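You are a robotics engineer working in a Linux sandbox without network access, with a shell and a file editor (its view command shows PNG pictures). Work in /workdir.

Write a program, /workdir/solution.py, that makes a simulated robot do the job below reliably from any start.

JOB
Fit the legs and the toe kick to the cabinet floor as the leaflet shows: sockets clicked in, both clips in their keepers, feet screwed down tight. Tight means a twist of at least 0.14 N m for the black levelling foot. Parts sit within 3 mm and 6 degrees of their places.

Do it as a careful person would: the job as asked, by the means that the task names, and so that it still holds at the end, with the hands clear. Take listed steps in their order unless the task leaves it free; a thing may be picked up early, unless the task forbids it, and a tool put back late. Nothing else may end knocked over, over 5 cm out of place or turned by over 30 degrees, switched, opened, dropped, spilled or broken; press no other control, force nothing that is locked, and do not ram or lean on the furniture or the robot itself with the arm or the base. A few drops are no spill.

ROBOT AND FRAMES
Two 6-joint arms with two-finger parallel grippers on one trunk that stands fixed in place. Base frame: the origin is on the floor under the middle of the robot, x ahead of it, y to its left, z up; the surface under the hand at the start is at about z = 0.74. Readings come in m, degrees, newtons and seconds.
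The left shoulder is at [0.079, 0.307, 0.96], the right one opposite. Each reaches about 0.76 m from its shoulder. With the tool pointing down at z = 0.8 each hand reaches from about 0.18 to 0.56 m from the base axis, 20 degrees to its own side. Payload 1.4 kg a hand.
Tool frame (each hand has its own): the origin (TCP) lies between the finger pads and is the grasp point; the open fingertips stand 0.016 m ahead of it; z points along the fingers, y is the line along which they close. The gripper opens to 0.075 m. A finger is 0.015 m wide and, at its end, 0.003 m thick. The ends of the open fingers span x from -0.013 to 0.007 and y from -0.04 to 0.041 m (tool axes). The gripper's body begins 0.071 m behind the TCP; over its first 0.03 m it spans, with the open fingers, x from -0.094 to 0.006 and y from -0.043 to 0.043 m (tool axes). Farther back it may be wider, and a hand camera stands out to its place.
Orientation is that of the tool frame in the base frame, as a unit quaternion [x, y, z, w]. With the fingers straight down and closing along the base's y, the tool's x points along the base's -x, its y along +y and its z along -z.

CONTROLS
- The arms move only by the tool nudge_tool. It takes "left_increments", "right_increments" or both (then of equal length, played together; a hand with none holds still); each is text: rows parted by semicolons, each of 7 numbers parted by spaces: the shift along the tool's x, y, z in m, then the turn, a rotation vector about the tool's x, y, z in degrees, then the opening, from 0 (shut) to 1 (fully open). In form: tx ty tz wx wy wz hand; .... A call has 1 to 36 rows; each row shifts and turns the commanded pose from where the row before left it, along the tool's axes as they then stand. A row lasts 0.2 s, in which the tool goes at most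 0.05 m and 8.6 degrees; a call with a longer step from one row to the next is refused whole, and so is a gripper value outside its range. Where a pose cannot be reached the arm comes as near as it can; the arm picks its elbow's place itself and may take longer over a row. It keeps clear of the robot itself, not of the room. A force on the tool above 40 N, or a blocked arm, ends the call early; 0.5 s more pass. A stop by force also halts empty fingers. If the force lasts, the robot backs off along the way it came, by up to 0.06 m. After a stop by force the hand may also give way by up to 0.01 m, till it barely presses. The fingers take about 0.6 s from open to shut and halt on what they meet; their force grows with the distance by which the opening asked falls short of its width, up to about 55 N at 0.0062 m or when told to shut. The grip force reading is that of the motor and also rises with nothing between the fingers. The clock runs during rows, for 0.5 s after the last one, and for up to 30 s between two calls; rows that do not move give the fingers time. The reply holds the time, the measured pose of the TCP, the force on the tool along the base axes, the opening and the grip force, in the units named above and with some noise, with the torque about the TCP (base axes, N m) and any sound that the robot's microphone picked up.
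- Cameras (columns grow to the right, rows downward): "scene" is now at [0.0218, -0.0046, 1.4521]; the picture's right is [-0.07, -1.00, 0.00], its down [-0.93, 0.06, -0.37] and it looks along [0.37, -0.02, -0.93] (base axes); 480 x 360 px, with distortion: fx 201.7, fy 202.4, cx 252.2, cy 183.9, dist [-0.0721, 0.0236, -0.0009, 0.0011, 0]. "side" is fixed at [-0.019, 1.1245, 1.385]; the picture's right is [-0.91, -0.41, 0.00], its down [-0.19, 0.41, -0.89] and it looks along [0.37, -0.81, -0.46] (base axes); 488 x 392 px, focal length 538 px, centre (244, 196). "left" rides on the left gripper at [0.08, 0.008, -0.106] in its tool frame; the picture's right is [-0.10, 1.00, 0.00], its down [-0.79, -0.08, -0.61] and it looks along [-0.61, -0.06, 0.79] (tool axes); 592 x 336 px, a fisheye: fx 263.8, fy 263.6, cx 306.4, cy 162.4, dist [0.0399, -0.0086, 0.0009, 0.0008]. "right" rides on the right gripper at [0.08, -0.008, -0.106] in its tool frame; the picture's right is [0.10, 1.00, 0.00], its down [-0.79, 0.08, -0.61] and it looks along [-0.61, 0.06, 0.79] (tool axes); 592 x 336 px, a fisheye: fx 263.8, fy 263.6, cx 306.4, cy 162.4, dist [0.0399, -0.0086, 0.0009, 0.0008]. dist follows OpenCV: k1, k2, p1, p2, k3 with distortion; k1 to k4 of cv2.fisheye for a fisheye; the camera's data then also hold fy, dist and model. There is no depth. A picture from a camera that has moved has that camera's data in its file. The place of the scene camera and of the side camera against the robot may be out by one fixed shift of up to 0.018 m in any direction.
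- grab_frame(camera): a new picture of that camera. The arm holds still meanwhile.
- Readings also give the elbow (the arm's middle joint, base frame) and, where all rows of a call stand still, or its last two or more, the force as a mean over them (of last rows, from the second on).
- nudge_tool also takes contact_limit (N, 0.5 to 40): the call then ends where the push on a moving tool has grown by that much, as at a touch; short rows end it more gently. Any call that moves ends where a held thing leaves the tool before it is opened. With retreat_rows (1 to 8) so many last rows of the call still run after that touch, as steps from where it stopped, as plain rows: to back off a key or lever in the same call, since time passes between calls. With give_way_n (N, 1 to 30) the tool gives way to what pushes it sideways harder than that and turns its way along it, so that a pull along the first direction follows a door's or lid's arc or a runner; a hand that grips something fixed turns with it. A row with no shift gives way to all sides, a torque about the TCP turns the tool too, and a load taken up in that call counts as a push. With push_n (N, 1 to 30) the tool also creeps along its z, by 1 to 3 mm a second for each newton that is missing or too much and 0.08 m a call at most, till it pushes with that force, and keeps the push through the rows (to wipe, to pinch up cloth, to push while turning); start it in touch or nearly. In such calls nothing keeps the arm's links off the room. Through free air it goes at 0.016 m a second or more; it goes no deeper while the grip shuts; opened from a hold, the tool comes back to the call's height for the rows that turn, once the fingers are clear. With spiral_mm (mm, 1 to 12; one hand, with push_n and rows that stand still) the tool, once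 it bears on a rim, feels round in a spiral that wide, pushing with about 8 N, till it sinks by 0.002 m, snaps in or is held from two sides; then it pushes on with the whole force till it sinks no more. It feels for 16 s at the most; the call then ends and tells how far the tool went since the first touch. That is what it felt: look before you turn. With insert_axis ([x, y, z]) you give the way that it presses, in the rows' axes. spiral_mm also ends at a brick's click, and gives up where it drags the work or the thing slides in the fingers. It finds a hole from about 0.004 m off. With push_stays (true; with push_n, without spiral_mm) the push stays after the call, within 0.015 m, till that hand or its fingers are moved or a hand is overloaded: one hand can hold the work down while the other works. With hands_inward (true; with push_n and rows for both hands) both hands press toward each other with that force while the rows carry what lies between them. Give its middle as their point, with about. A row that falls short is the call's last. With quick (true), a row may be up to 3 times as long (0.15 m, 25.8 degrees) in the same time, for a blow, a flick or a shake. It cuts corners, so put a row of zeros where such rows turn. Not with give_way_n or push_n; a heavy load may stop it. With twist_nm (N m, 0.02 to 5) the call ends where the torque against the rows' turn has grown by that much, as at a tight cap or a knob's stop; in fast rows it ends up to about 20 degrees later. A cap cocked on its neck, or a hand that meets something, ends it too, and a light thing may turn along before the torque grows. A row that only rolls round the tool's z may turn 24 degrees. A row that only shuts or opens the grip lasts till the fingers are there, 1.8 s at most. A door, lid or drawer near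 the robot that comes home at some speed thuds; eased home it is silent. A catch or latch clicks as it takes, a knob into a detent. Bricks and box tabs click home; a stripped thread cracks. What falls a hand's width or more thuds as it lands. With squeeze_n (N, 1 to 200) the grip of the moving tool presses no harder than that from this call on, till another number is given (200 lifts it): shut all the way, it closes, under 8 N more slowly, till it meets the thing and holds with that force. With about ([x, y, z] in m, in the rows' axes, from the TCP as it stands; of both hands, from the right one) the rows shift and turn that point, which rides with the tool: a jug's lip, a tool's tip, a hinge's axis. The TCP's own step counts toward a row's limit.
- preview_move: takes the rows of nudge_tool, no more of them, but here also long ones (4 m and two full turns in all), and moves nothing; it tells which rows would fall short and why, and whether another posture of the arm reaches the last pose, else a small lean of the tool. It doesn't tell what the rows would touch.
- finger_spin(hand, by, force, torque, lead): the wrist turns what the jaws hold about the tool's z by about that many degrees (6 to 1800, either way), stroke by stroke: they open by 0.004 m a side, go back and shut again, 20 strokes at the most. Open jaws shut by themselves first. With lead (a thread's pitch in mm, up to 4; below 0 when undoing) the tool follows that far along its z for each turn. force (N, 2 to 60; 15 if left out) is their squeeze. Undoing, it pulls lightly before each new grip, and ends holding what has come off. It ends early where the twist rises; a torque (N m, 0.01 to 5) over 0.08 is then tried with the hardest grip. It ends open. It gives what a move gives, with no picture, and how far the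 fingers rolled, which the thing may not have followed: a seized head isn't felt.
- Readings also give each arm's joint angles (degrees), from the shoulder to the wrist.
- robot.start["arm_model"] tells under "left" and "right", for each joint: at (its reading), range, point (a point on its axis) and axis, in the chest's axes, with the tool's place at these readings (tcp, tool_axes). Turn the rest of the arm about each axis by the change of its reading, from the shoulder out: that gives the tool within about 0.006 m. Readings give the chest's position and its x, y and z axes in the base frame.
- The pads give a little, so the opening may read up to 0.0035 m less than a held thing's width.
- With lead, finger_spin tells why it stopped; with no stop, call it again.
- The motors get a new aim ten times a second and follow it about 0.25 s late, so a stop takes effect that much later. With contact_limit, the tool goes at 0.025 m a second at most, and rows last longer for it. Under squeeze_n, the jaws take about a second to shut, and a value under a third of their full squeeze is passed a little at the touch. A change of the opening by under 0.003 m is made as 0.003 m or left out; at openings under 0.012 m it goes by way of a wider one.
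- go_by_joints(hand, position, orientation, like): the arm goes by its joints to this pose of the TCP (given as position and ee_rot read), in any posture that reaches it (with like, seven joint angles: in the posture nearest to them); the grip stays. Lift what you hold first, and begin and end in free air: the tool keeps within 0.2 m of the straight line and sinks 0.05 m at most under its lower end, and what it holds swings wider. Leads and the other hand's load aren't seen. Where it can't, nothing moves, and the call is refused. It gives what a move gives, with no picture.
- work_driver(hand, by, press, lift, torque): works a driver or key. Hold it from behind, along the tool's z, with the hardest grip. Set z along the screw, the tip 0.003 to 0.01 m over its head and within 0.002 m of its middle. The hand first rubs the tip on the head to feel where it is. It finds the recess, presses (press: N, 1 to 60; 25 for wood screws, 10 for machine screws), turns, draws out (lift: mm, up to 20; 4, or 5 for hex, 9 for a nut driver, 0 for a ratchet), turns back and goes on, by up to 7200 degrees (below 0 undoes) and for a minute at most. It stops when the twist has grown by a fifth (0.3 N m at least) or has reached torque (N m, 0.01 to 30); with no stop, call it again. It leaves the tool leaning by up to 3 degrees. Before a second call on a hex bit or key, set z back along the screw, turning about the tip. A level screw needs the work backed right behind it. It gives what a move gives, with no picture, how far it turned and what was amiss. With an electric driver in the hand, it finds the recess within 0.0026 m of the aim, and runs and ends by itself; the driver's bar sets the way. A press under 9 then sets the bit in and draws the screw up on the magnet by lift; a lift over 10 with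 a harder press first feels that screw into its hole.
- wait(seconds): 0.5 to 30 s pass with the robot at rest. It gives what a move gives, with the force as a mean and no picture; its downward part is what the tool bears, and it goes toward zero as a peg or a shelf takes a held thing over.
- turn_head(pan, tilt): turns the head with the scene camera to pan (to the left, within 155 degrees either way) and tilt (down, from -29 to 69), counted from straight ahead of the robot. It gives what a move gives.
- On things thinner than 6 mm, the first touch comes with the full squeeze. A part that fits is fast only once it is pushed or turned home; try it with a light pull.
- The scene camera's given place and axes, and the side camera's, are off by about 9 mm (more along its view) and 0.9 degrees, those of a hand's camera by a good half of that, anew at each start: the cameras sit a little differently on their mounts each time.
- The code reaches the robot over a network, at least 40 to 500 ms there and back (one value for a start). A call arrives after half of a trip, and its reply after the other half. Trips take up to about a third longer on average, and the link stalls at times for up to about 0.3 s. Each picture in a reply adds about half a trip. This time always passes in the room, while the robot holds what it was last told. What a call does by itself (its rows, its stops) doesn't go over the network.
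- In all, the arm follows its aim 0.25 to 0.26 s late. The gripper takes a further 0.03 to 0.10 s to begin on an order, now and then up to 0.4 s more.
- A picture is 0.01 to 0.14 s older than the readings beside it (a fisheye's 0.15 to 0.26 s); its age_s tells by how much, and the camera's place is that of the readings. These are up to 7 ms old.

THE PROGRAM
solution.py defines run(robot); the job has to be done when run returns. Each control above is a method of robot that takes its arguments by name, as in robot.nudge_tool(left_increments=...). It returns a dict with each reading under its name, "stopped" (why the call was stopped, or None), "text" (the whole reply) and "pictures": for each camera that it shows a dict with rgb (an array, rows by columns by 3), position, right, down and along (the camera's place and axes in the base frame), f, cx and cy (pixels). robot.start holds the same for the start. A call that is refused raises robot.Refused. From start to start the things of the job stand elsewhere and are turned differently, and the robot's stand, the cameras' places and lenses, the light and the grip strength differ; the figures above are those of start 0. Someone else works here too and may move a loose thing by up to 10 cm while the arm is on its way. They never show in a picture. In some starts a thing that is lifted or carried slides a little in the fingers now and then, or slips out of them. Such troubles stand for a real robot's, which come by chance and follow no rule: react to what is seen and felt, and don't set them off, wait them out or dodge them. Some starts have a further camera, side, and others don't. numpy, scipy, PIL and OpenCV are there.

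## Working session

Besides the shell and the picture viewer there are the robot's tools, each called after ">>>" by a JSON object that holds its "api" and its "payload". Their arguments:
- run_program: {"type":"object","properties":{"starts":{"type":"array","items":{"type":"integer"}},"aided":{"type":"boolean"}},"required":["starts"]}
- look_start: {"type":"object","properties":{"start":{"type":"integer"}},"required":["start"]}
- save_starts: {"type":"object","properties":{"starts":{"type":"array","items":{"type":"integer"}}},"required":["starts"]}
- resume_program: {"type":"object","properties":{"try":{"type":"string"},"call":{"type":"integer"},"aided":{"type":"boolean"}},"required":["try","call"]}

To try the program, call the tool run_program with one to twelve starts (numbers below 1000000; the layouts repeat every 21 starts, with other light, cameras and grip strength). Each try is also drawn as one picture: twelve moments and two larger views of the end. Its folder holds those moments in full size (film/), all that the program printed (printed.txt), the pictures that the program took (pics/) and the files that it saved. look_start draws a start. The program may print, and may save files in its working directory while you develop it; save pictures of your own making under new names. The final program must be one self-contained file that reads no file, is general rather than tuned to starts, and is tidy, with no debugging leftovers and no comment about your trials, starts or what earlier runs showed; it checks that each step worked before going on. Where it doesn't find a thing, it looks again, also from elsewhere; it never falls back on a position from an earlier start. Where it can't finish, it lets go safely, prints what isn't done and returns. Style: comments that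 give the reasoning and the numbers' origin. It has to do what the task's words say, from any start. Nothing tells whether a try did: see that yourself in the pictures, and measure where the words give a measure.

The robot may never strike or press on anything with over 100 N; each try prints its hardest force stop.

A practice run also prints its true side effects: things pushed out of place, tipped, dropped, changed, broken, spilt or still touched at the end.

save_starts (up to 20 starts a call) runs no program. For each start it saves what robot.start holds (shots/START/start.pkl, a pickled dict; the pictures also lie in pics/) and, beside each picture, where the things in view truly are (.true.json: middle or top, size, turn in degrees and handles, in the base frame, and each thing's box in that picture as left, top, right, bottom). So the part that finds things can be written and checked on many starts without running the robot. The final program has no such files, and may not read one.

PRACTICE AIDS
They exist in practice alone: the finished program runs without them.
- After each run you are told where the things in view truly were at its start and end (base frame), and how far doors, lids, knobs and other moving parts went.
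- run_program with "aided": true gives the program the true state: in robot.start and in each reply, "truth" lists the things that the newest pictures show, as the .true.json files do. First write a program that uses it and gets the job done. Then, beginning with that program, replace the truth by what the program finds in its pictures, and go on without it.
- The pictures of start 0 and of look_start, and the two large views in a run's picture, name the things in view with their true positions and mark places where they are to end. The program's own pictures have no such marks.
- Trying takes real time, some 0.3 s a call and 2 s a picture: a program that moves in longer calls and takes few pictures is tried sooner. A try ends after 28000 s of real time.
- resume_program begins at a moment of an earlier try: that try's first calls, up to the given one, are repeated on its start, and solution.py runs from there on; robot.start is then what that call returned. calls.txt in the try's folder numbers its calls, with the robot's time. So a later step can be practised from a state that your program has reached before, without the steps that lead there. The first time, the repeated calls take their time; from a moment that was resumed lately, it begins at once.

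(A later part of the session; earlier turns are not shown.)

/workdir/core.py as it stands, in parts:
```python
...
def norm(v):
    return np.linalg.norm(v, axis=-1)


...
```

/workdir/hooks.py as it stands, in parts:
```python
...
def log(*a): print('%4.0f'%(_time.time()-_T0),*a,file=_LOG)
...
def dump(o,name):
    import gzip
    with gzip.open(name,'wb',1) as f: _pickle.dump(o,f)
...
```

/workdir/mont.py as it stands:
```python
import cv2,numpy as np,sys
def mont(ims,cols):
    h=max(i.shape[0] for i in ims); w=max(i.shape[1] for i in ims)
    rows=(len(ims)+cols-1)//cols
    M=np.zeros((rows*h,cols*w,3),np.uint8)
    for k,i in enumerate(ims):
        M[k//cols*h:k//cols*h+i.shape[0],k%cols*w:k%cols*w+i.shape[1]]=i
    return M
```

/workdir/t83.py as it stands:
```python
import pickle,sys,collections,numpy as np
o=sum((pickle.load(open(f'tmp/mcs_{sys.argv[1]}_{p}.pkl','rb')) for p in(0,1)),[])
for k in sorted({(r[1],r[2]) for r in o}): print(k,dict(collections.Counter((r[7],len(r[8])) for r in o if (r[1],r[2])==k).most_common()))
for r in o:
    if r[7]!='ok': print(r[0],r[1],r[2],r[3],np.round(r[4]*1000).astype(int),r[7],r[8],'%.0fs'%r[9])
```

```bash
cd /workdir && grep -n -E "TROUBLE|== STEP" runs/072_start215/log.txt | cut -c1-220 | tail -14; n=$(grep -n "has met something" runs/072_start215/log.txt | head -1 | cut -d: -f1); sed -n "$((n-22)),$((n+12))p" runs/072_start215/log.txt | cut -c1-260
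```

```text
593: 859 == STEP foot [593. 169.] call 605 t1270 cpu139
854:1206 == STEP foot [592. -91.] call 883 t1745 cpu149
901:1284 !! TROUBLE the right hand has met something call 938 pic 108 attempt step fit_foot enter line_up settle come_again
907:1290 !! TROUBLE the right arm was stopped on its way: stopped in row 17 (right hand): the force on the tool passed its limit at 40 N (the readings are from after the stop); the commanded pose is now the measured one 
931:1426 == STEP foot [534. -92.] call 991 t1987 cpu185
948:1477 !! TROUBLE the panel is not where it was call 1009 pic 123 attempt step fit_foot enter line_up
973:1609 == STEP foot [534. -92.] call 1049 t2154 cpu221
984:1640 !! TROUBLE the panel is not where it was call 1064 pic 135 attempt step fit_foot enter line_up
1009:1768 == STEP foot [534. -92.] call 1105 t2308 cpu250
1097:2060 !! TROUBLE the panel is not where it was call 1201 pic 157 attempt step fit_foot enter line_up
1124:2167 == STEP foot [535. -92.] call 1239 t2670 cpu346
1138:2195 !! TROUBLE the panel is not where it was call 1252 pic 169 attempt step fit_foot enter line_up
1148:    checkpoint(S); log('== STEP',kind.name,np.round((S.panel@seat)[:2,3]*1000),'call',Dev.calls,'t%.0f'%Dev.t,'cpu%.0f'%_time.process_time()); old(S,kind,seat)
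1184:    if Dev.troubles>=MAX_TROUBLES: raise TooMany('too many troubles')
1245   see True q0.79 s0.78 n102 c0.89 [ 2.  -1.8  0.1] [1.7 2.  0. ] foot [298 178 756] t3
1246 plan foot [298 178 756] right c6.3 g28 w0.0 lean30 room22 roll-5 -> lean30 room9 roll6 [592 -92 827] final 0.1s
1247   settle 1 [-1.1  0.2 -0. ] [ 0.2  0.9 -0.2] F2
1247   settle 1 [-0.4  0.7  0.1] [-0.   0.1  0.4] F1
1249 >> grasped foot w46.4 call 920
1254 picture 106 right call 923
1255   learn panel_in q0.77 s0.76 n308 [-2.2  1.3  1.5] [0.  0.1 0.2] off [-0.3  0.7 -0.1 -3.7  1.5  2.4] None
1255   see True q0.59 s0.59 n79 c0.91 [ 0.6 -0.4  0.1] [1.6 1.4 0.1] foot [ 595 -102  877] t2
1255 >> watch 106 q0.59 [10.6  3.3 34.5] [ 1.9  0.5 -1.1] no truth
1257   settle 2 [ 1.8  0.  -0.2] [ 0.2 -0.2 -0. ] F5
1260 picture 107 right call 927
1260   learn panel_in q0.74 s0.73 n343 [-0.5  5.3  1.4] [-0.   0.  -0.3] off [-0.2  0.5  0.3 -3.4  1.7  2.7] None
1260   see True q0.62 s0.62 n86 c0.92 [ 0.3 -0.3  0.2] [-0.1 -0.1  0. ] foot [588 -91 864] t1
1260 >> watch 107 q0.62 [-0.3 -5.6 21.1] [-0.8 -0.4  0.4] no truth
1267   settle 5 [-8.9 -4.  -4.7] [-0.8  1.7  0.1] F19
1275 >>   work 933 [-5.3 11.8 17.4] [ 2.3  1.3 -0.2] F [-3.8 -2.5 22.4] T [0.05, -0.04, 0.03] w46.4
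1277 >>   work 934 [-6.5 13.5 22.4] [ 2.6  1.6 -0.1] F [ 1.  -0.8 12.3] T [0.07, -0.18, 0.03] w46.4
1280 picture 108 right call 936
1280   learn panel_in q0.75 s0.74 n244 [-1.  -2.8 -2.5] [-0.6 -0.3  0.4] off [-0.5  0.3  0.2 -3.7  1.8  2.5] None
1281   see True q0.58 s0.58 n81 c0.92 [ 1.4 -1.8  0.3] [-4.2 -3.5 -0.1] foot [607 -87 868] t2
1281 >> watch 108 q0.58 [-3.8 13.4 25. ] [-2.1 -0.3 -0.5] no truth
1283   call 937 nudge_tool {} stopped in row 5 (right hand): the force on the tool passed its limit at 42 N (the readings are from after the stop); the commanded pose is now the measured one
1284 !! TROUBLE the right hand has met something call 938 pic 108 attempt step fit_foot enter line_up settle come_again
1284 CHECKPOINT  938
1285 picture 109 right call 940
1285   learn panel_in q0.82 s0.82 n175 [-0.   0.6  0.4] [ 0.2 -0.1 -0.1] off [-0.3  0.6 -0.1 -3.7  1.7  2.4] None
1285 plan foot [618 -81 917] right c3.6 g0 w0.0 lean34 room21 roll-3 -> lean34 room21 roll-3 [340   0 740] STAGE 0.1s
1290   call 941 nudge_tool {} heard: thud, thud, thud | stopped in row 17 (right hand): the force on the tool passed its limit at 40 N (the readings are from after the stop); the commanded pose is now the measured one
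1290 !! TROUBLE the right arm was stopped on its way: stopped in row 17 (right hand): the force on the tool passed its limit at 40 N (the readings are from after the stop); the commanded pose is now the measured one call 941 pic 109 attempt recover set_down tr
1290 CHECKPOINT  941
1291 picture 110 right call 943
1303 picture 111 scene call 945
1305   learn panel_in q0.52 s0.52 n278 [-1.4  7.5 -1.2] [ 0.1 -0.8 -0.8] off  None
1314 picture 112 left call 948
1320 picture 113 left call 951
```

```bash
cd /workdir && sed -n 20,90p runs/072_start216/log.txt | grep -v learn | cut -c1-250; python3 t83.py rest | cut -c1-170 | head -50
```

```text
  66   see False q0.22 s0.21 n17 c0.00 [-0. -0.  0.] [0. 0. 0.] leg [ 498 -337  779] t0
  67   see False q0.14 s0.13 n13 c0.01 [0. 0. 0.] [0. 0. 0.] foot [ 445 -462  757] t180
  67   see False q0.39 s0.38 n27 c0.08 [ 0. -0.  0.] [0. 0. 0.] foot [ 431 -236  758] t45
  68   see False q0.07 s0.07 n7 c0.00 [0. 0. 0.] [0. 0. 0.] leg [ 566 -349  758] t90
  68   see False q0.08 s0.08 n5 c0.00 [0. 0. 0.] [0. 0. 0.] foot [ 650 -400  756] t0
  71 picture 9 right call 29
  78   see False q0.19 s0.17 n25 c1.00 [0. 0. 0.] [0. 0. 0.] clip [ 676 -269  750] t0
  81 picture 10 right call 32
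  85   see False q0.52 s0.52 n323 c0.23 [0. 0. 0.] [0. 0. 0.] toe kick [252  48 782] t0
  88   see False q0.29 s0.28 n57 c0.01 [0. 0. 0.] [0. 0. 0.] socket [ 301 -220  756] t31
  93 picture 11 left call 36
  95   add leg [634 214 778] t1
  97   add foot [642 402 757] t1
  99   add foot [705 287 757] t2
 103 picture 12 left call 39
 106   add foot [341 342 761] t1
 108   add leg [308 501 780] t1
 109   add clip [383 528 751] t0
 112 picture 13 left call 42
 112   see True q0.73 s0.70 n48 c0.80 [2.2 5.6 0.2] [-0.8 -2.3  0. ] foot [644 408 758] t2
 112   see True q0.66 s0.66 n65 c0.84 [2.3 1.1 0.2] [-0.3 -0.1  0.6] leg [633 217 779] t0
 113   see True q0.58 s0.57 n35 c0.87 [ 4.2  3.3 -0.5] [0.  0.3 0. ] foot [709 290 757] t0
 114   add foot [576 529 760] t2
 118 picture 14 left call 45
 121   see True q0.61 s0.60 n283 c0.71 [-0.1  0.8  0.1] [-0.2 -0.   0.3] toe kick [253  48 783] t0
 132 picture 15 left call 48
 134   see True q0.59 s0.59 n381 c0.56 [ 0.2  0.1 -0.1] [-0.1 -0.  -0. ] toe kick [253  48 782] t0
 147 picture 16 left call 51
 147   see True q0.77 s0.76 n221 c0.81 [-0.5 -1.  -0.2] [-0.1  0.  -0.2] toe kick [252  49 782] t0
 147   see True q0.71 s0.70 n70 c0.89 [-2.7  0.7  1.4] [-0.5 -0.3 -0.1] leg [631 214 780] t1
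 149   add socket [ 300 -218  758] t1
 151   add socket [ 432 -240  756] t0
 157 picture 17 right call 55
 158   see False q0.43 s0.42 n83 c0.00 [ 0. -0.  0.] [0. 0. 0.] socket [ 300 -218  758] t1
 160   see False q0.26 s0.26 n75 c0.09 [-0. -0.  0.] [0. 0. 0.] toe kick [252  49 782] t0
 161   see False q0.43 s0.42 n83 c0.00 [ 0. -0.  0.] [0. 0. 0.] socket [ 300 -218  758] t1
 165 picture 18 left call 59
 166   see True q0.80 s0.79 n61 c0.82 [-0.8 -3.3 -1.2] [ 0.1 -0.3 -0. ] foot [341 339 760] t0
 169   see True q0.58 s0.58 n456 c0.48 [-0.3  1.   0.3] [-0.1 -0.   0.1] toe kick [253  49 783] t0
 170   see True q0.67 s0.66 n72 c0.88 [-0.9 -2.3  2.6] [ 0.9 -0.7 -1.5] leg [308 498 783] t1
 170   see True q0.77 s0.77 n73 c1.00 [ 0.8 -0.7 -0.1] [-1.   0.1 -0.6] clip [384 527 751] t1
 179 picture 19 right call 63
 182   see False q0.70 s0.69 n154 c0.02 [-0.  0.  0.] [0. 0. 0.] socket [ 432 -240  756] t0
 187 picture 20 left call 67
 190 picture 21 left call 70
 202 picture 22 right call 74
 207 picture 23 left call 78
 207   see True q0.71 s0.70 n56 c0.85 [-0.2  1.5  0.1] [-0.  -0.7 -0.1] leg [307 499 783] t1
 207   see True q0.81 s0.80 n60 c0.81 [-0.2  3.5 -0.5] [-0.6 -1.2 -0. ] foot [340 342 760] t1
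 215 picture 24 right call 82
 217   see False q0.18 s0.17 n24 c1.00 [0. 0. 0.] [0. 0. 0.] clip [ 676 -269  750] t0
 223 picture 25 left call 86
 224   see True q0.66 s0.65 n58 c0.84 [-0.2 -3.3 -1. ] [ 1.8 -1.5 -0. ] foot [643 404 757] t2
 225   add leg [634 216 778] t1
 226   add foot [704 288 758] t2
 230 picture 26 right call 90
 236 picture 27 left call 94
('clip', 1) {('ok', 3): 4, ('ok', 4): 4, ('ok', 2): 2}
('clip', 2) {('ok', 3): 13, ('ok', 2): 4, ('FAIL', 1): 4, ('ok', 1): 3, ('ok', 4): 2}
('clip', 3) {('ok', 3): 13, ('ok', 2): 11, ('ok', 4): 3, ('ok', 1): 3, ('FAIL', 1): 2, ('FAIL', 3): 2, ('FAIL', 4): 1, ('FAIL', 2): 1}
('foot', 1) {('ok', 1): 11, ('ok', 0): 5, ('FAIL', 1): 2, ('ok', 2): 1}
('foot', 2) {('ok', 2): 11, ('ok', 1): 11, ('FAIL', 1): 1}
('foot', 3) {('ok', 2): 9, ('ok', 3): 1}
('leg', 1) {('ok', 3): 10, ('ok', 2): 10}
('leg', 2) {('ok', 2): 15, ('ok', 3): 14, ('ok', 1): 8, ('FAIL', 3): 2, ('FAIL', 2): 1}
('leg', 3) {('ok', 3): 14, ('ok', 2): 11, ('ok', 1): 6, ('ok', 4): 1, ('FAIL', 5): 1, ('FAIL', 4): 1}
('leg', 4) {('ok', 2): 24, ('ok', 3): 9, ('ok', 1): 8, ('FAIL', 2): 2, ('FAIL', 4): 1, ('ok', 4): 1}
('socket', 1) {('ok', 1): 8, ('ok', 2): 8, ('ok', 0): 3}
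('socket', 2) {('ok', 2): 22, ('ok', 3): 13, ('ok', 1): 7, ('FAIL', 2): 3, ('ok', 4): 2, ('FAIL', 1): 1, ('ok', 5): 1}
('socket', 3) {('ok', 2): 13, ('ok', 3): 11, ('FAIL', 2): 6, ('ok', 4): 5, ('FAIL', 3): 3, ('FAIL', 4): 2, ('ok', 5): 1, ('FAIL', 1): 1}
0 socket 3 unreachable [ 538 -552  757] FAIL ['stage leg', 'stage leg', 'no socket can be taken'] 1s
0 socket 3 drag [ 730 -318  757] FAIL ['drag', 'no socket can be taken'] 4s
0 socket 2 drag [ 708 -286  762] FAIL ['drag', 'no socket can be taken'] 4s
2 socket 3 eroded1 [ 250 -111  757] FAIL ['stage toe kick', 'no socket can be taken'] 1s
2 socket 3 unreachable [ 220 -142  757] FAIL ['stage toe kick', 'no socket can be taken'] 3s
2 socket 2 eroded2 [582  14 762] FAIL ['drag', 'no socket can be taken'] 3s
2 socket 2 unreachable [ 205 -311  762] FAIL ['no socket can be taken'] 0s
2 foot 1 unreachable [197 488 758] FAIL ['no foot can be taken'] 0s
6 leg 2 eroded2 [578 288 756] FAIL ['stage foot', 'stage foot', 'no leg can be taken'] 1s
8 leg 3 blocked by loose [618 307 756] FAIL ['drag', 'stage foot', 'stage clip', 'stage foot', 'no leg can be taken'] 4s
8 foot 2 eroded2 [223 260 763] FAIL ['no foot can be taken'] 0s
14 leg 4 blocked by fixed [638 310 756] FAIL ['stage foot', 'no leg can be taken'] 5s
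14 clip 3 drag [798 413 759] FAIL ['drag', 'drag', 'stage foot', 'no clip can be taken'] 5s
16 clip 3 unreachable [ 493 -515  759] FAIL ['no clip can be taken'] 0s
18 socket 3 unreachable [ 195 -481  757] FAIL ['no socket can be taken'] 0s
18 leg 4 blocked by fixed [232 378 756] FAIL ['stage foot', 'stage foot', 'stage toe kick', 'no leg can be taken'] 2s
18 foot 1 unreachable [193 574 758] FAIL ['no foot can be taken'] 0s
20 leg 3 drag [716 359 756] FAIL ['drag', 'stage foot', 'stage clip', 'no leg can be taken'] 4s
1 socket 3 unreachable [ 593 -371  757] FAIL ['stage clip', 'no socket can be taken'] 1s
1 socket 3 drag [ 710 -213  757] FAIL ['drag', 'drag', 'stage clip', 'no socket can be taken'] 5s
1 socket 2 drag [642 -63 762] FAIL ['drag', 'no socket can be taken'] 3s
1 socket 3 drag [619 -14 757] FAIL ['drag', 'no socket can be taken'] 5s
1 clip 2 unreachable [ 578 -331  758] FAIL ['no clip can be taken'] 0s
3 clip 2 unreachable [597 316 758] FAIL ['no clip can be taken'] 0s
5 socket 3 drag [694 -78 757] FAIL ['drag', 'no socket can be taken'] 5s
5 socket 3 drag [ 726 -375  757] FAIL ['drag', 'stage leg', 'stage clip', 'no socket can be taken'] 4s
11 clip 2 unreachable [ 570 -369  758] FAIL ['no clip can be taken'] 0s
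13 leg 2 eroded3 [552 253 756] FAIL ['stage clip', 'stage foot', 'no leg can be taken'] 1s
13 leg 4 drag [667  -1 756] FAIL ['drag', 'no leg can be taken'] 3s
13 leg 2 drag [687   8 756] FAIL ['drag', 'no leg can be taken'] 4s
13 clip 3 unreachable [599 272 759] FAIL ['stage foot', 'no clip can be taken'] 0s
15 socket 3 drag [ 695 -419  757] FAIL ['drag', 'stage clip', 'no socket can be taken'] 3s
15 socket 3 unreachable [ 213 -270  757] FAIL ['stage leg', 'stage toe kick', 'no socket can be taken'] 2s
15 clip 2 unreachable [ 510 -393  758] FAIL ['no clip can be taken'] 0s
15 clip 3 unreachable [527 583 759] FAIL ['no clip can be taken'] 0s
17 clip 3 unreachable [564 312 759] FAIL ['stage foot', 'stage foot', 'no clip can be taken'] 1s
17 clip 3 unreachable [562 358 759] FAIL ['stage foot', 'stage foot', 'no clip can be taken'] 1s
```

```bash
cd /workdir && sed -n 854,880p runs/072_start215/log.txt | grep -E "plan|grasp|lower|add" | cut -c1-200; RAW=2 S=1.1 C=2 python3 rv.py 072_start215 106 107 108 109 110 111; ls runs/072_start215/film
```

```text
1206 plan foot [337 317 756] left c11.8 g24 w0.0 lean0 room21 roll-3 -> lean0 room18 roll-42 [300 180 740] STAGE 0.3s
1211   add foot [335 323 757] t1
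1212 plan foot [614 534 756] left c15.2 g28 w0.0 lean30 room10 roll7 -> lean30 room21 roll3 [340   0 740] STAGE 0.3s
1217   add foot [615 537 757] t2
1217 plan foot [335 323 757] left c13.8 g24 w0.0 lean0 room21 roll-4 -> lean0 room18 roll-42 [300 180 740] STAGE 0.4s
1222 plan foot [335 322 757] left c11.8 g24 w0.0 lean0 room21 roll-4 -> lean0 room18 roll-42 [300 180 740] STAGE 0.5s
1226 >> grasped foot w46.3 call 898
1237 >> lower 778.4:1.2 775.9:1.3 774.0:1.3 772.5:3.3 772.1:8.9 [ -11.4 -169.1  -87.9] [0.2 0.2 0.5]
1239 plan foot [299 181 756] right c6.4 g28 w0.0 lean30 room22 roll-4 -> lean30 room9 roll6 [592 -92 827] final 0.1s
1246 plan foot [298 178 756] right c6.3 g28 w0.0 lean30 room22 roll-5 -> lean30 room9 roll6 [592 -92 827] final 0.1s
00_0s.png
01_78s.png
02_147s.png
03_307s.png
04_574s.png
05_879s.png
06_1085s.png
07_1492s.png
08_1944s.png
09_2269s.png
10_2520s.png
11_2701s.png
```

View /workdir/tmp/a.png

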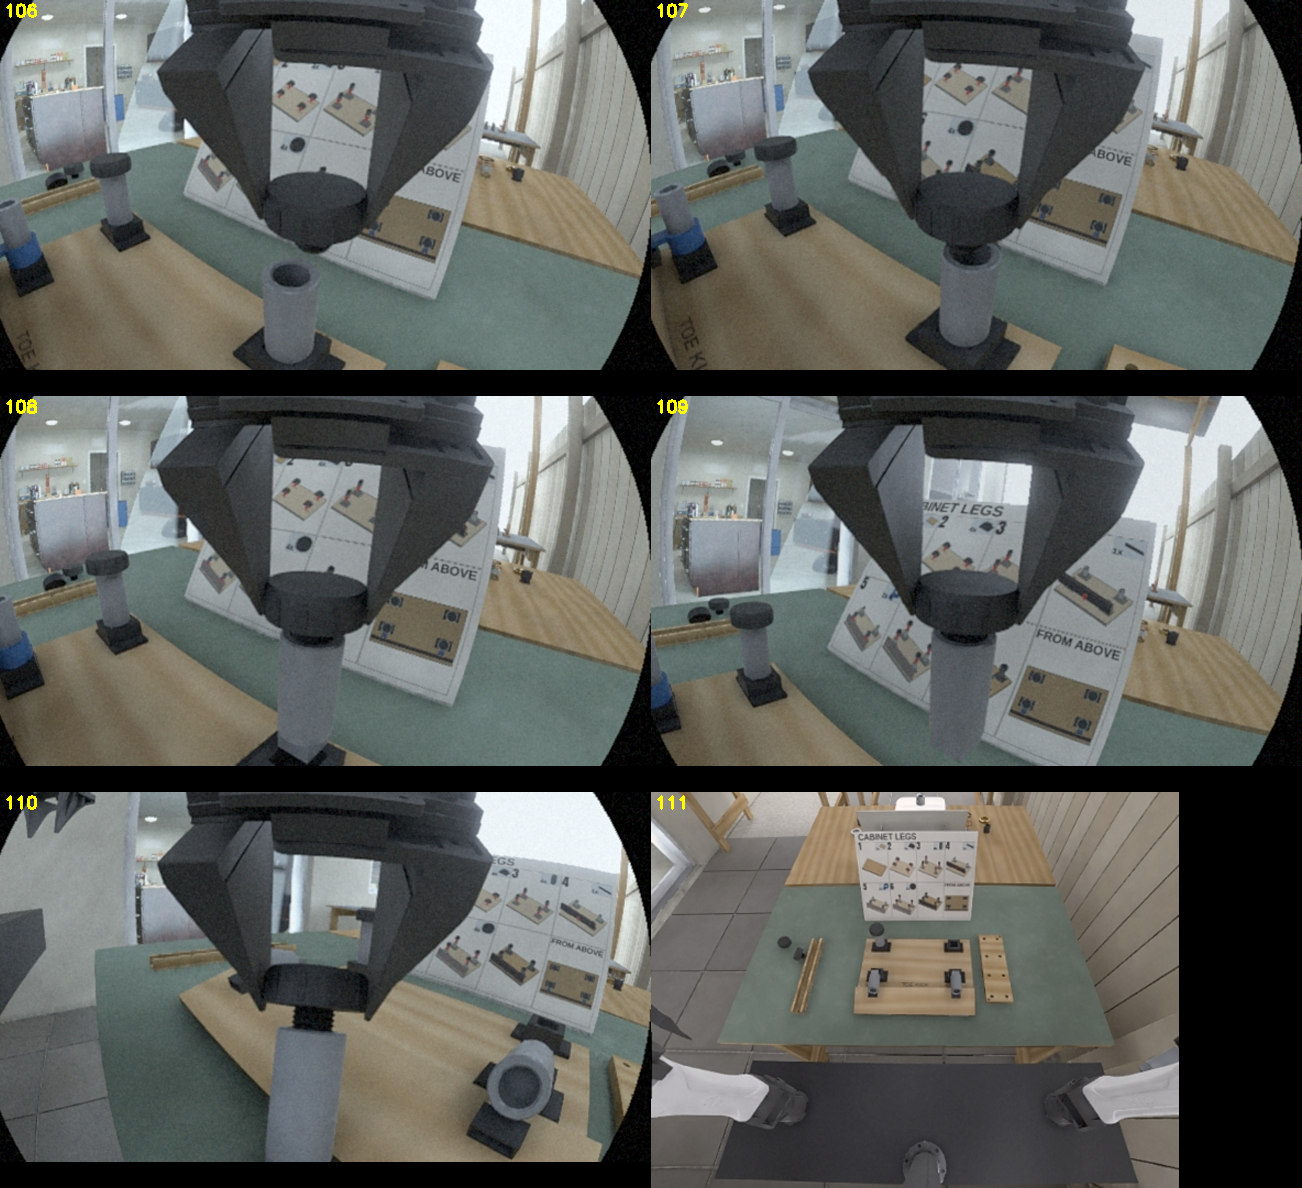

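```bash
cd /workdir && sed -n 1,135p src/p3_vision.py; RAW=2 S=1.0 C=2 python3 rv.py 072_start216 5 9 17 19 16 1
```

```text
# ---------------------------------------------------------------------------------- pictures
# A tone is log brightness, log red/green and log blue/green. Counted from the tone of the
# green mat it hardly changes with light or camera. Middle and width of each class, measured:

TONES = np.array([[0, 0, 0], [0.45, 0.29, -0.18], [-0.85, 0.115, 0.135], [0, 0.11, 0.14],
                  [-0.4, -0.33, 0.52], [-0.5, 0.24, 0.11], [0.9, 0.13, 0.12], [-0.5, 0.115, 0.135]])
TONE_WIDTHS = np.array([[0.5, 0.05, 0.05], [0.5, 0.06, 0.08], [0.4, 0.05, 0.05], [0.35, 0.05, 0.05],
                        [0.7, 0.14, 0.13], [0.45, 0.05, 0.05], [0.3, 0.05, 0.06]])
# Colour differences are small but steady, so they weigh more in an edge than brightness.
TONE_WEIGHT = np.array([1, 2.5, 2], np.float32)
# Blur and rounded edges make every part look smaller by so many pixels all round.
ROUNDED = 0.35


def lookup(image, uv):
    """The image's values at an array of points."""
    flat = uv.reshape(-1, 2).astype(np.float32)
    rows = np.vstack([flat, np.zeros((-len(flat) % 512, 2), np.float32)]).reshape(-1, 512, 2)
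    values = cv2.remap(image, rows, None, cv2.INTER_LINEAR, borderMode=cv2.BORDER_REPLICATE)
    return values.reshape((-1,) + image.shape[2:])[:len(flat)].reshape(uv.shape[:-1] + image.shape[2:])


def disc(radius):
    return cv2.getStructuringElement(cv2.MORPH_ELLIPSE, (2 * radius + 1,) * 2)


def camera_pose(picture):
    u, _, vt = np.linalg.svd(np.c_[picture["right"], picture["down"], picture["along"]])
    pose = shift(picture["position"])
    pose[:3, :3] = u @ vt
    return pose


class View:
    """A picture with its lens. Given is the camera's pose as told, pose as calibrated."""

    def __init__(self, picture, mat=None):
        self.rgb = picture["rgb"].astype(np.float32)
        self.size = np.array(self.rgb.shape[1::-1])
        self.focal = np.array([picture["f"], picture.get("fy", picture["f"])])
        self.centre = np.array([picture["cx"], picture["cy"]])
        self.fisheye = picture.get("model") == "fisheye"
        self.dist = np.array(picture.get("dist", np.zeros(5)), float)
        self.pose = self.given = camera_pose(picture)

        logs = np.log(cv2.GaussianBlur(self.rgb, (0, 0), 0.6) + 8)
        tone = np.stack([logs.mean(-1), logs[..., 0] - logs[..., 1], logs[..., 2] - logs[..., 1]], -1)
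        self.tone = tone * TONE_WEIGHT
        tone[..., 1:] = cv2.GaussianBlur(tone[..., 1:], (0, 0), 0.7)
        red, blue = tone[::3, ::3, 1], tone[::3, ::3, 2]
        green = (red + blue < -0.14) & (np.abs(red - blue) < 0.22)
        # Close to the panel too little of the mat shows; then the camera's last value serves.
        self.mat = np.median(tone[::3, ::3][green], 0) if mat is None or green.mean() > 0.06 else mat
        tone -= self.mat
        odds = np.stack([-((tone - t.astype(np.float32)) ** 2) @ (0.5 / w ** 2).astype(np.float32)
                         for t, w in zip(TONES, TONE_WIDTHS)])
        odds = np.exp(np.maximum(odds - odds.max(0), -30))
        self.classes = odds / odds.sum(0)
        self.cache = {}

    def likeness(self, shape):
        return np.tensordot(shape.looks, self.classes, 1)

    def layers(self, shape, blur):
        """Tone, and likeness to the shape's colour as a fourth layer."""
        key = (shape.looks.tobytes(), blur)
        if key not in self.cache:
            self.cache[key] = (cv2.GaussianBlur(self.layers(shape, 0), (0, 0), blur) if blur
                               else np.dstack([self.tone, self.likeness(shape)]))
        return self.cache[key]

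    def pixels(self, points):
        """Where points of the camera's frame show."""
        k, xy = self.dist, points[..., :2]
        if self.fisheye:
            r = norm(xy) + 1e-12
            a = np.arctan2(r, points[..., 2])
            flat = xy * (a * np.polyval([*k[3::-1], 1], np.minimum(a * a, 2)) / r)[..., None]
        else:
            xy = xy / np.maximum(points[..., 2:], 0.05)
            r2 = np.minimum((xy ** 2).sum(-1, keepdims=True), 2.5)
            flat = xy * (np.polyval([k[4], k[1], k[0], 1], r2) + 2 * xy @ k[[3, 2], None]) \
                + r2 * k[[3, 2]]
        return flat * self.focal + self.centre

    def rays(self, uv):
        """Unit rays through pixels, in the camera's frame."""
        wanted = (uv - self.centre) / self.focal
        flat = wanted
        for _ in range(6):
            r = norm(flat)[..., None] + 1e-12
            ray = np.concatenate([flat * np.sin(r) / r, np.cos(r)] if self.fisheye
                                 else [flat, np.ones_like(r)], -1)
            flat = flat + wanted - (self.pixels(ray) - self.centre) / self.focal
        return unit(ray)

    def show(self, points):
        """Where points of the base frame show."""
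        return self.pixels(carry(inverse(self.pose), points))

    def on_level(self, uv, z):
        """Where the rays through pixels meet a level plane."""
        rays = self.rays(uv) @ self.pose[:3, :3].T
        return self.pose[:3, 3] + rays * (z - self.pose[2, 3]) / np.minimum(rays[..., 2:], -0.02)

    def inside(self, uv, margin=4):
        within = np.all((uv > margin) & (uv < self.size - 1 - margin), -1)
        # The fisheye's picture circle ends about 290 px from its centre.
        return within & (norm(uv - self.centre) < 289 - margin) if self.fisheye else within

    def silhouette(self, shape, X, corner=(0, 0), size=None):
        """Mask of a shape at X (camera frame), in the whole picture or a window of it."""
        mask = np.zeros(tuple(self.size if size is None else size)[::-1], np.uint8)
        for solid in shape.solids:
            points = carry(X, solid.points)
            uv = self.pixels(points[points[:, 2] > 0]) - corner
            if len(uv) > 2:
                cv2.fillConvexPoly(mask, cv2.convexHull(np.round(uv * 8).astype(np.int32)), 1, shift=3)
        return mask

    def cover(self, bodies, margin):
        """Mask of what the bodies cover, with a margin of some pixels."""
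        if "rays" not in self.cache:
            self.cache["rays"] = self.rays(np.dstack(np.meshgrid(*(np.arange(0.5, n, 2) for n in self.size))))
        rays = self.cache["rays"]
        mask = np.uint8(cast(bodies, rays.reshape(-1, 3))[2] >= 0).reshape(rays.shape[:2])
        return cv2.dilate(np.kron(mask, np.ones((2, 2), np.uint8)), disc(margin)) > 0


class Outline:
    """Points on the edges that a shape at X (camera frame) shows among other bodies."""

    def __init__(self, view, shape, X, others, clear):
```

View /workdir/tmp/a.png

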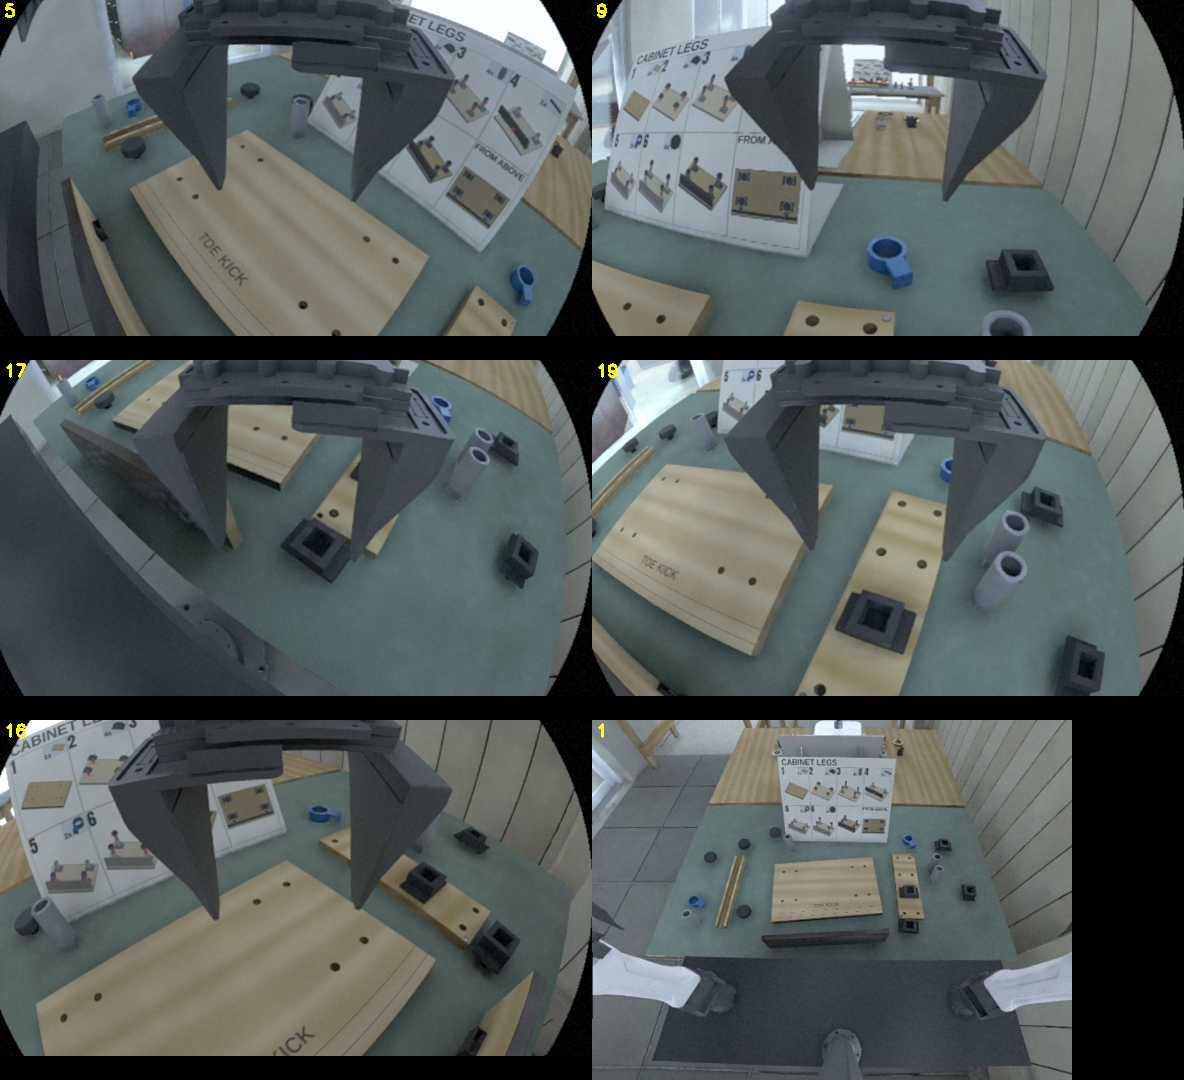

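>>> {"api": "save_starts", "payload": {"starts": [5000,5001,5002,5003,5004,5005,5006,5007,5008,5009,5010,5011,5012,5013,5014,5015,5016,5017,5018,5019]}}

```text
shots/5000: start.pkl, pics/000_scene.true.json, pics/000_right.true.json, pics/000_left.true.json, pics/000_side.true.json
shots/5001: start.pkl, pics/000_scene.true.json, pics/000_right.true.json, pics/000_left.true.json, pics/000_side.true.json
shots/5002: start.pkl, pics/000_scene.true.json, pics/000_right.true.json, pics/000_left.true.json, pics/000_side.true.json
shots/5003: start.pkl, pics/000_scene.true.json, pics/000_right.true.json, pics/000_left.true.json, pics/000_side.true.json
shots/5004: start.pkl, pics/000_scene.true.json, pics/000_right.true.json, pics/000_left.true.json, pics/000_side.true.json
shots/5005: start.pkl, pics/000_scene.true.json, pics/000_right.true.json, pics/000_left.true.json, pics/000_side.true.json
shots/5006: start.pkl, pics/000_scene.true.json, pics/000_right.true.json, pics/000_left.true.json, pics/000_side.true.json
shots/5007: start.pkl, pics/000_scene.true.json, pics/000_right.true.json, pics/000_left.true.json, pics/000_side.true.json
shots/5008: start.pkl, pics/000_scene.true.json, pics/000_right.true.json, pics/000_left.true.json, pics/000_side.true.json
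shots/5009: start.pkl, pics/000_scene.true.json, pics/000_right.true.json, pics/000_left.true.json, pics/000_side.true.json
shots/5010: start.pkl, pics/000_scene.true.json, pics/000_right.true.json, pics/000_left.true.json, pics/000_side.true.json
shots/5011: start.pkl, pics/000_scene.true.json, pics/000_right.true.json, pics/000_left.true.json, pics/000_side.true.json
shots/5012: start.pkl, pics/000_scene.true.json, pics/000_right.true.json, pics/000_left.true.json, pics/000_side.true.json
shots/5013: start.pkl, pics/000_scene.true.json, pics/000_right.true.json, pics/000_left.true.json, pics/000_side.true.json
shots/5014: start.pkl, pics/000_scene.true.json, pics/000_right.true.json, pics/000_left.true.json, pics/000_side.true.json
shots/5015: start.pkl, pics/000_scene.true.json, pics/000_right.true.json, pics/000_left.true.json, pics/000_side.true.json
shots/5016: start.pkl, pics/000_scene.true.json, pics/000_right.true.json, pics/000_left.true.json, pics/000_side.true.json
shots/5017: start.pkl, pics/000_scene.true.json, pics/000_right.true.json, pics/000_left.true.json, pics/000_side.true.json
shots/5018: start.pkl, pics/000_scene.true.json, pics/000_right.true.json, pics/000_left.true.json, pics/000_side.true.json
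shots/5019: start.pkl, pics/000_scene.true.json, pics/000_right.true.json, pics/000_left.true.json, pics/000_side.true.json
```

```bash
cd /workdir && ls shots | tr '\n' ' '; df -h /workdir | tail -1; du -sh runs
```

```text
0 1 10 11 12 13 14 15 16 17 18 19 2 20 21 22 23 3 4 5 5000 5001 5002 5003 5004 5005 5006 5007 5008 5009 5010 5011 5012 5013 5014 5015 5016 5017 5018 5019 6 7 8 9 /dev/vda        252G  9.5G   72G  12% /
7.4G	runs
```

>>> {"api": "save_starts", "payload": {"starts": [5020,5021,5022,5023,5024,5025,5026,5027,5028,5029,5030,5031,5032,5033,5034,5035,5036,5037,5038,5039]}}

```text
shots/5020: start.pkl, pics/000_scene.true.json, pics/000_right.true.json, pics/000_left.true.json, pics/000_side.true.json
shots/5021: start.pkl, pics/000_scene.true.json, pics/000_right.true.json, pics/000_left.true.json, pics/000_side.true.json
shots/5022: start.pkl, pics/000_scene.true.json, pics/000_right.true.json, pics/000_left.true.json, pics/000_side.true.json
shots/5023: start.pkl, pics/000_scene.true.json, pics/000_right.true.json, pics/000_left.true.json, pics/000_side.true.json
shots/5024: start.pkl, pics/000_scene.true.json, pics/000_right.true.json, pics/000_left.true.json, pics/000_side.true.json
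shots/5025: start.pkl, pics/000_scene.true.json, pics/000_right.true.json, pics/000_left.true.json, pics/000_side.true.json
shots/5026: start.pkl, pics/000_scene.true.json, pics/000_right.true.json, pics/000_left.true.json, pics/000_side.true.json
shots/5027: start.pkl, pics/000_scene.true.json, pics/000_right.true.json, pics/000_left.true.json, pics/000_side.true.json
shots/5028: start.pkl, pics/000_scene.true.json, pics/000_right.true.json, pics/000_left.true.json, pics/000_side.true.json
shots/5029: start.pkl, pics/000_scene.true.json, pics/000_right.true.json, pics/000_left.true.json, pics/000_side.true.json
shots/5030: start.pkl, pics/000_scene.true.json, pics/000_right.true.json, pics/000_left.true.json, pics/000_side.true.json
shots/5031: start.pkl, pics/000_scene.true.json, pics/000_right.true.json, pics/000_left.true.json, pics/000_side.true.json
shots/5032: start.pkl, pics/000_scene.true.json, pics/000_right.true.json, pics/000_left.true.json, pics/000_side.true.json
shots/5033: start.pkl, pics/000_scene.true.json, pics/000_right.true.json, pics/000_left.true.json, pics/000_side.true.json
shots/5034: start.pkl, pics/000_scene.true.json, pics/000_right.true.json, pics/000_left.true.json, pics/000_side.true.json
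shots/5035: start.pkl, pics/000_scene.true.json, pics/000_right.true.json, pics/000_left.true.json, pics/000_side.true.json
shots/5036: start.pkl, pics/000_scene.true.json, pics/000_right.true.json, pics/000_left.true.json, pics/000_side.true.json
shots/5037: start.pkl, pics/000_scene.true.json, pics/000_right.true.json, pics/000_left.true.json, pics/000_side.true.json
shots/5038: start.pkl, pics/000_scene.true.json, pics/000_right.true.json, pics/000_left.true.json, pics/000_side.true.json
shots/5039: start.pkl, pics/000_scene.true.json, pics/000_right.true.json, pics/000_left.true.json, pics/000_side.true.json
```

>>> {"api": "save_starts", "payload": {"starts": [5040,5041,5042,5043,5044,5045,5046,5047,5048,5049,5050,5051,5052,5053,5054,5055,5056,5057,5058,5059]}}

```text
shots/5040: start.pkl, pics/000_scene.true.json, pics/000_right.true.json, pics/000_left.true.json, pics/000_side.true.json
shots/5041: start.pkl, pics/000_scene.true.json, pics/000_right.true.json, pics/000_left.true.json, pics/000_side.true.json
shots/5042: start.pkl, pics/000_scene.true.json, pics/000_right.true.json, pics/000_left.true.json, pics/000_side.true.json
shots/5043: start.pkl, pics/000_scene.true.json, pics/000_right.true.json, pics/000_left.true.json, pics/000_side.true.json
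shots/5044: start.pkl, pics/000_scene.true.json, pics/000_right.true.json, pics/000_left.true.json, pics/000_side.true.json
shots/5045: start.pkl, pics/000_scene.true.json, pics/000_right.true.json, pics/000_left.true.json, pics/000_side.true.json
shots/5046: start.pkl, pics/000_scene.true.json, pics/000_right.true.json, pics/000_left.true.json, pics/000_side.true.json
shots/5047: start.pkl, pics/000_scene.true.json, pics/000_right.true.json, pics/000_left.true.json, pics/000_side.true.json
shots/5048: start.pkl, pics/000_scene.true.json, pics/000_right.true.json, pics/000_left.true.json, pics/000_side.true.json
shots/5049: start.pkl, pics/000_scene.true.json, pics/000_right.true.json, pics/000_left.true.json, pics/000_side.true.json
shots/5050: start.pkl, pics/000_scene.true.json, pics/000_right.true.json, pics/000_left.true.json, pics/000_side.true.json
shots/5051: start.pkl, pics/000_scene.true.json, pics/000_right.true.json, pics/000_left.true.json, pics/000_side.true.json
shots/5052: start.pkl, pics/000_scene.true.json, pics/000_right.true.json, pics/000_left.true.json, pics/000_side.true.json
shots/5053: start.pkl, pics/000_scene.true.json, pics/000_right.true.json, pics/000_left.true.json, pics/000_side.true.json
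shots/5054: start.pkl, pics/000_scene.true.json, pics/000_right.true.json, pics/000_left.true.json, pics/000_side.true.json
shots/5055: start.pkl, pics/000_scene.true.json, pics/000_right.true.json, pics/000_left.true.json, pics/000_side.true.json
shots/5056: start.pkl, pics/000_scene.true.json, pics/000_right.true.json, pics/000_left.true.json, pics/000_side.true.json
shots/5057: start.pkl, pics/000_scene.true.json, pics/000_right.true.json, pics/000_left.true.json, pics/000_side.true.json
shots/5058: start.pkl, pics/000_scene.true.json, pics/000_right.true.json, pics/000_left.true.json, pics/000_side.true.json
shots/5059: start.pkl, pics/000_scene.true.json, pics/000_right.true.json, pics/000_left.true.json, pics/000_side.true.json
```

```bash
cd /workdir && cat > t84.py <<'E'
# mat tone by the old rule and by the pair of peaks, over many cameras
import glob,os,cv2,numpy as np,pickle,sys
np.set_printoptions(precision=2,suppress=True,linewidth=200)
def tones(f):
    rgb=cv2.imread(f)[:,:,::-1].astype(np.float32)
    logs=np.log(cv2.GaussianBlur(rgb,(0,0),0.6)+8); t=np.stack([logs.mean(-1),logs[...,0]-logs[...,1],logs[...,2]-logs[...,1]],-1)
    t[...,1:]=cv2.GaussianBlur(t[...,1:],(0,0),0.7); return t[::3,::3].reshape(-1,3)
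def old(t):
    g=(t[:,1]+t[:,2]<-0.14)&(abs(t[:,1]-t[:,2])<0.22); return np.median(t[g],0),g.mean()
def new(t):
    t=t[t[:,0]>3.2]
    H=np.histogram2d(t[:,1],t[:,2],100,[[-0.5,0.5]]*2)[0]; H=cv2.GaussianBlur(H,(0,0),2)
    s=H*np.roll(H,(-11,-13),(0,1)); c=np.array(np.unravel_index(s.argmax(),s.shape))/100-0.495
    g=np.linalg.norm(t[:,1:]-c,axis=1)<0.06; m=np.median(t[g],0)
    n=np.linalg.norm(t[:,1:]-c-[0.115,0.135],axis=1)<0.06
    return m,g.mean(),np.median(t[n],0)-m
rows=[]
for d in sorted(glob.glob('shots/*')):
    for cam in('scene','left','right'):
        t=tones(f'{d}/pics/000_{cam}.png'); o,n=old(t),new(t); rows.append((d,cam,*o,*n))
pickle.dump(rows,open('tmp/tones.pkl','wb'))
for cam in('scene','left','right'):
    R=[r for r in rows if r[1]==cam]; M=np.array([r[4] for r in R]); N=np.array([r[6] for r in R])
    print(cam,len(R),'mat',M.mean(0),M.std(0),M.min(0),M.max(0),'neutral-mat',N.mean(0),N.std(0),N.min(0),N.max(0))
for r in rows:
    if np.linalg.norm((r[2]-r[4])[1:])>0.025: print(r[0],r[1],r[2],'%.2f'%r[3],r[4],'%.2f'%r[5],r[6])
E
python3 t84.py
```

```text
scene 84 mat [ 4.44 -0.13 -0.12] [0.1  0.04 0.04] [ 4.22 -0.22 -0.2 ] [ 4.78 -0.02 -0.03] neutral-mat [-0.5   0.12  0.14] [0.09 0.   0.01] [-0.64  0.12  0.13] [-0.2   0.13  0.16]
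left 84 mat [ 4.46 -0.13 -0.11] [0.12 0.03 0.04] [ 4.24 -0.21 -0.19] [ 4.85 -0.06 -0.04] neutral-mat [-0.45  0.13  0.12] [0.07 0.   0.01] [-0.57  0.12  0.09] [-0.25  0.14  0.13]
right 84 mat [ 4.38 -0.13 -0.12] [0.13 0.04 0.04] [ 3.87 -0.35 -0.23] [ 4.72 -0.03 -0.01] neutral-mat [-0.42  0.13  0.12] [0.05 0.   0.01] [-0.52  0.12  0.1 ] [-0.31  0.14  0.13]
shots/5005 right [ 4.69 -0.13 -0.06] 0.30 [ 4.33 -0.35 -0.01] 0.36 [-0.38  0.12  0.13]
```

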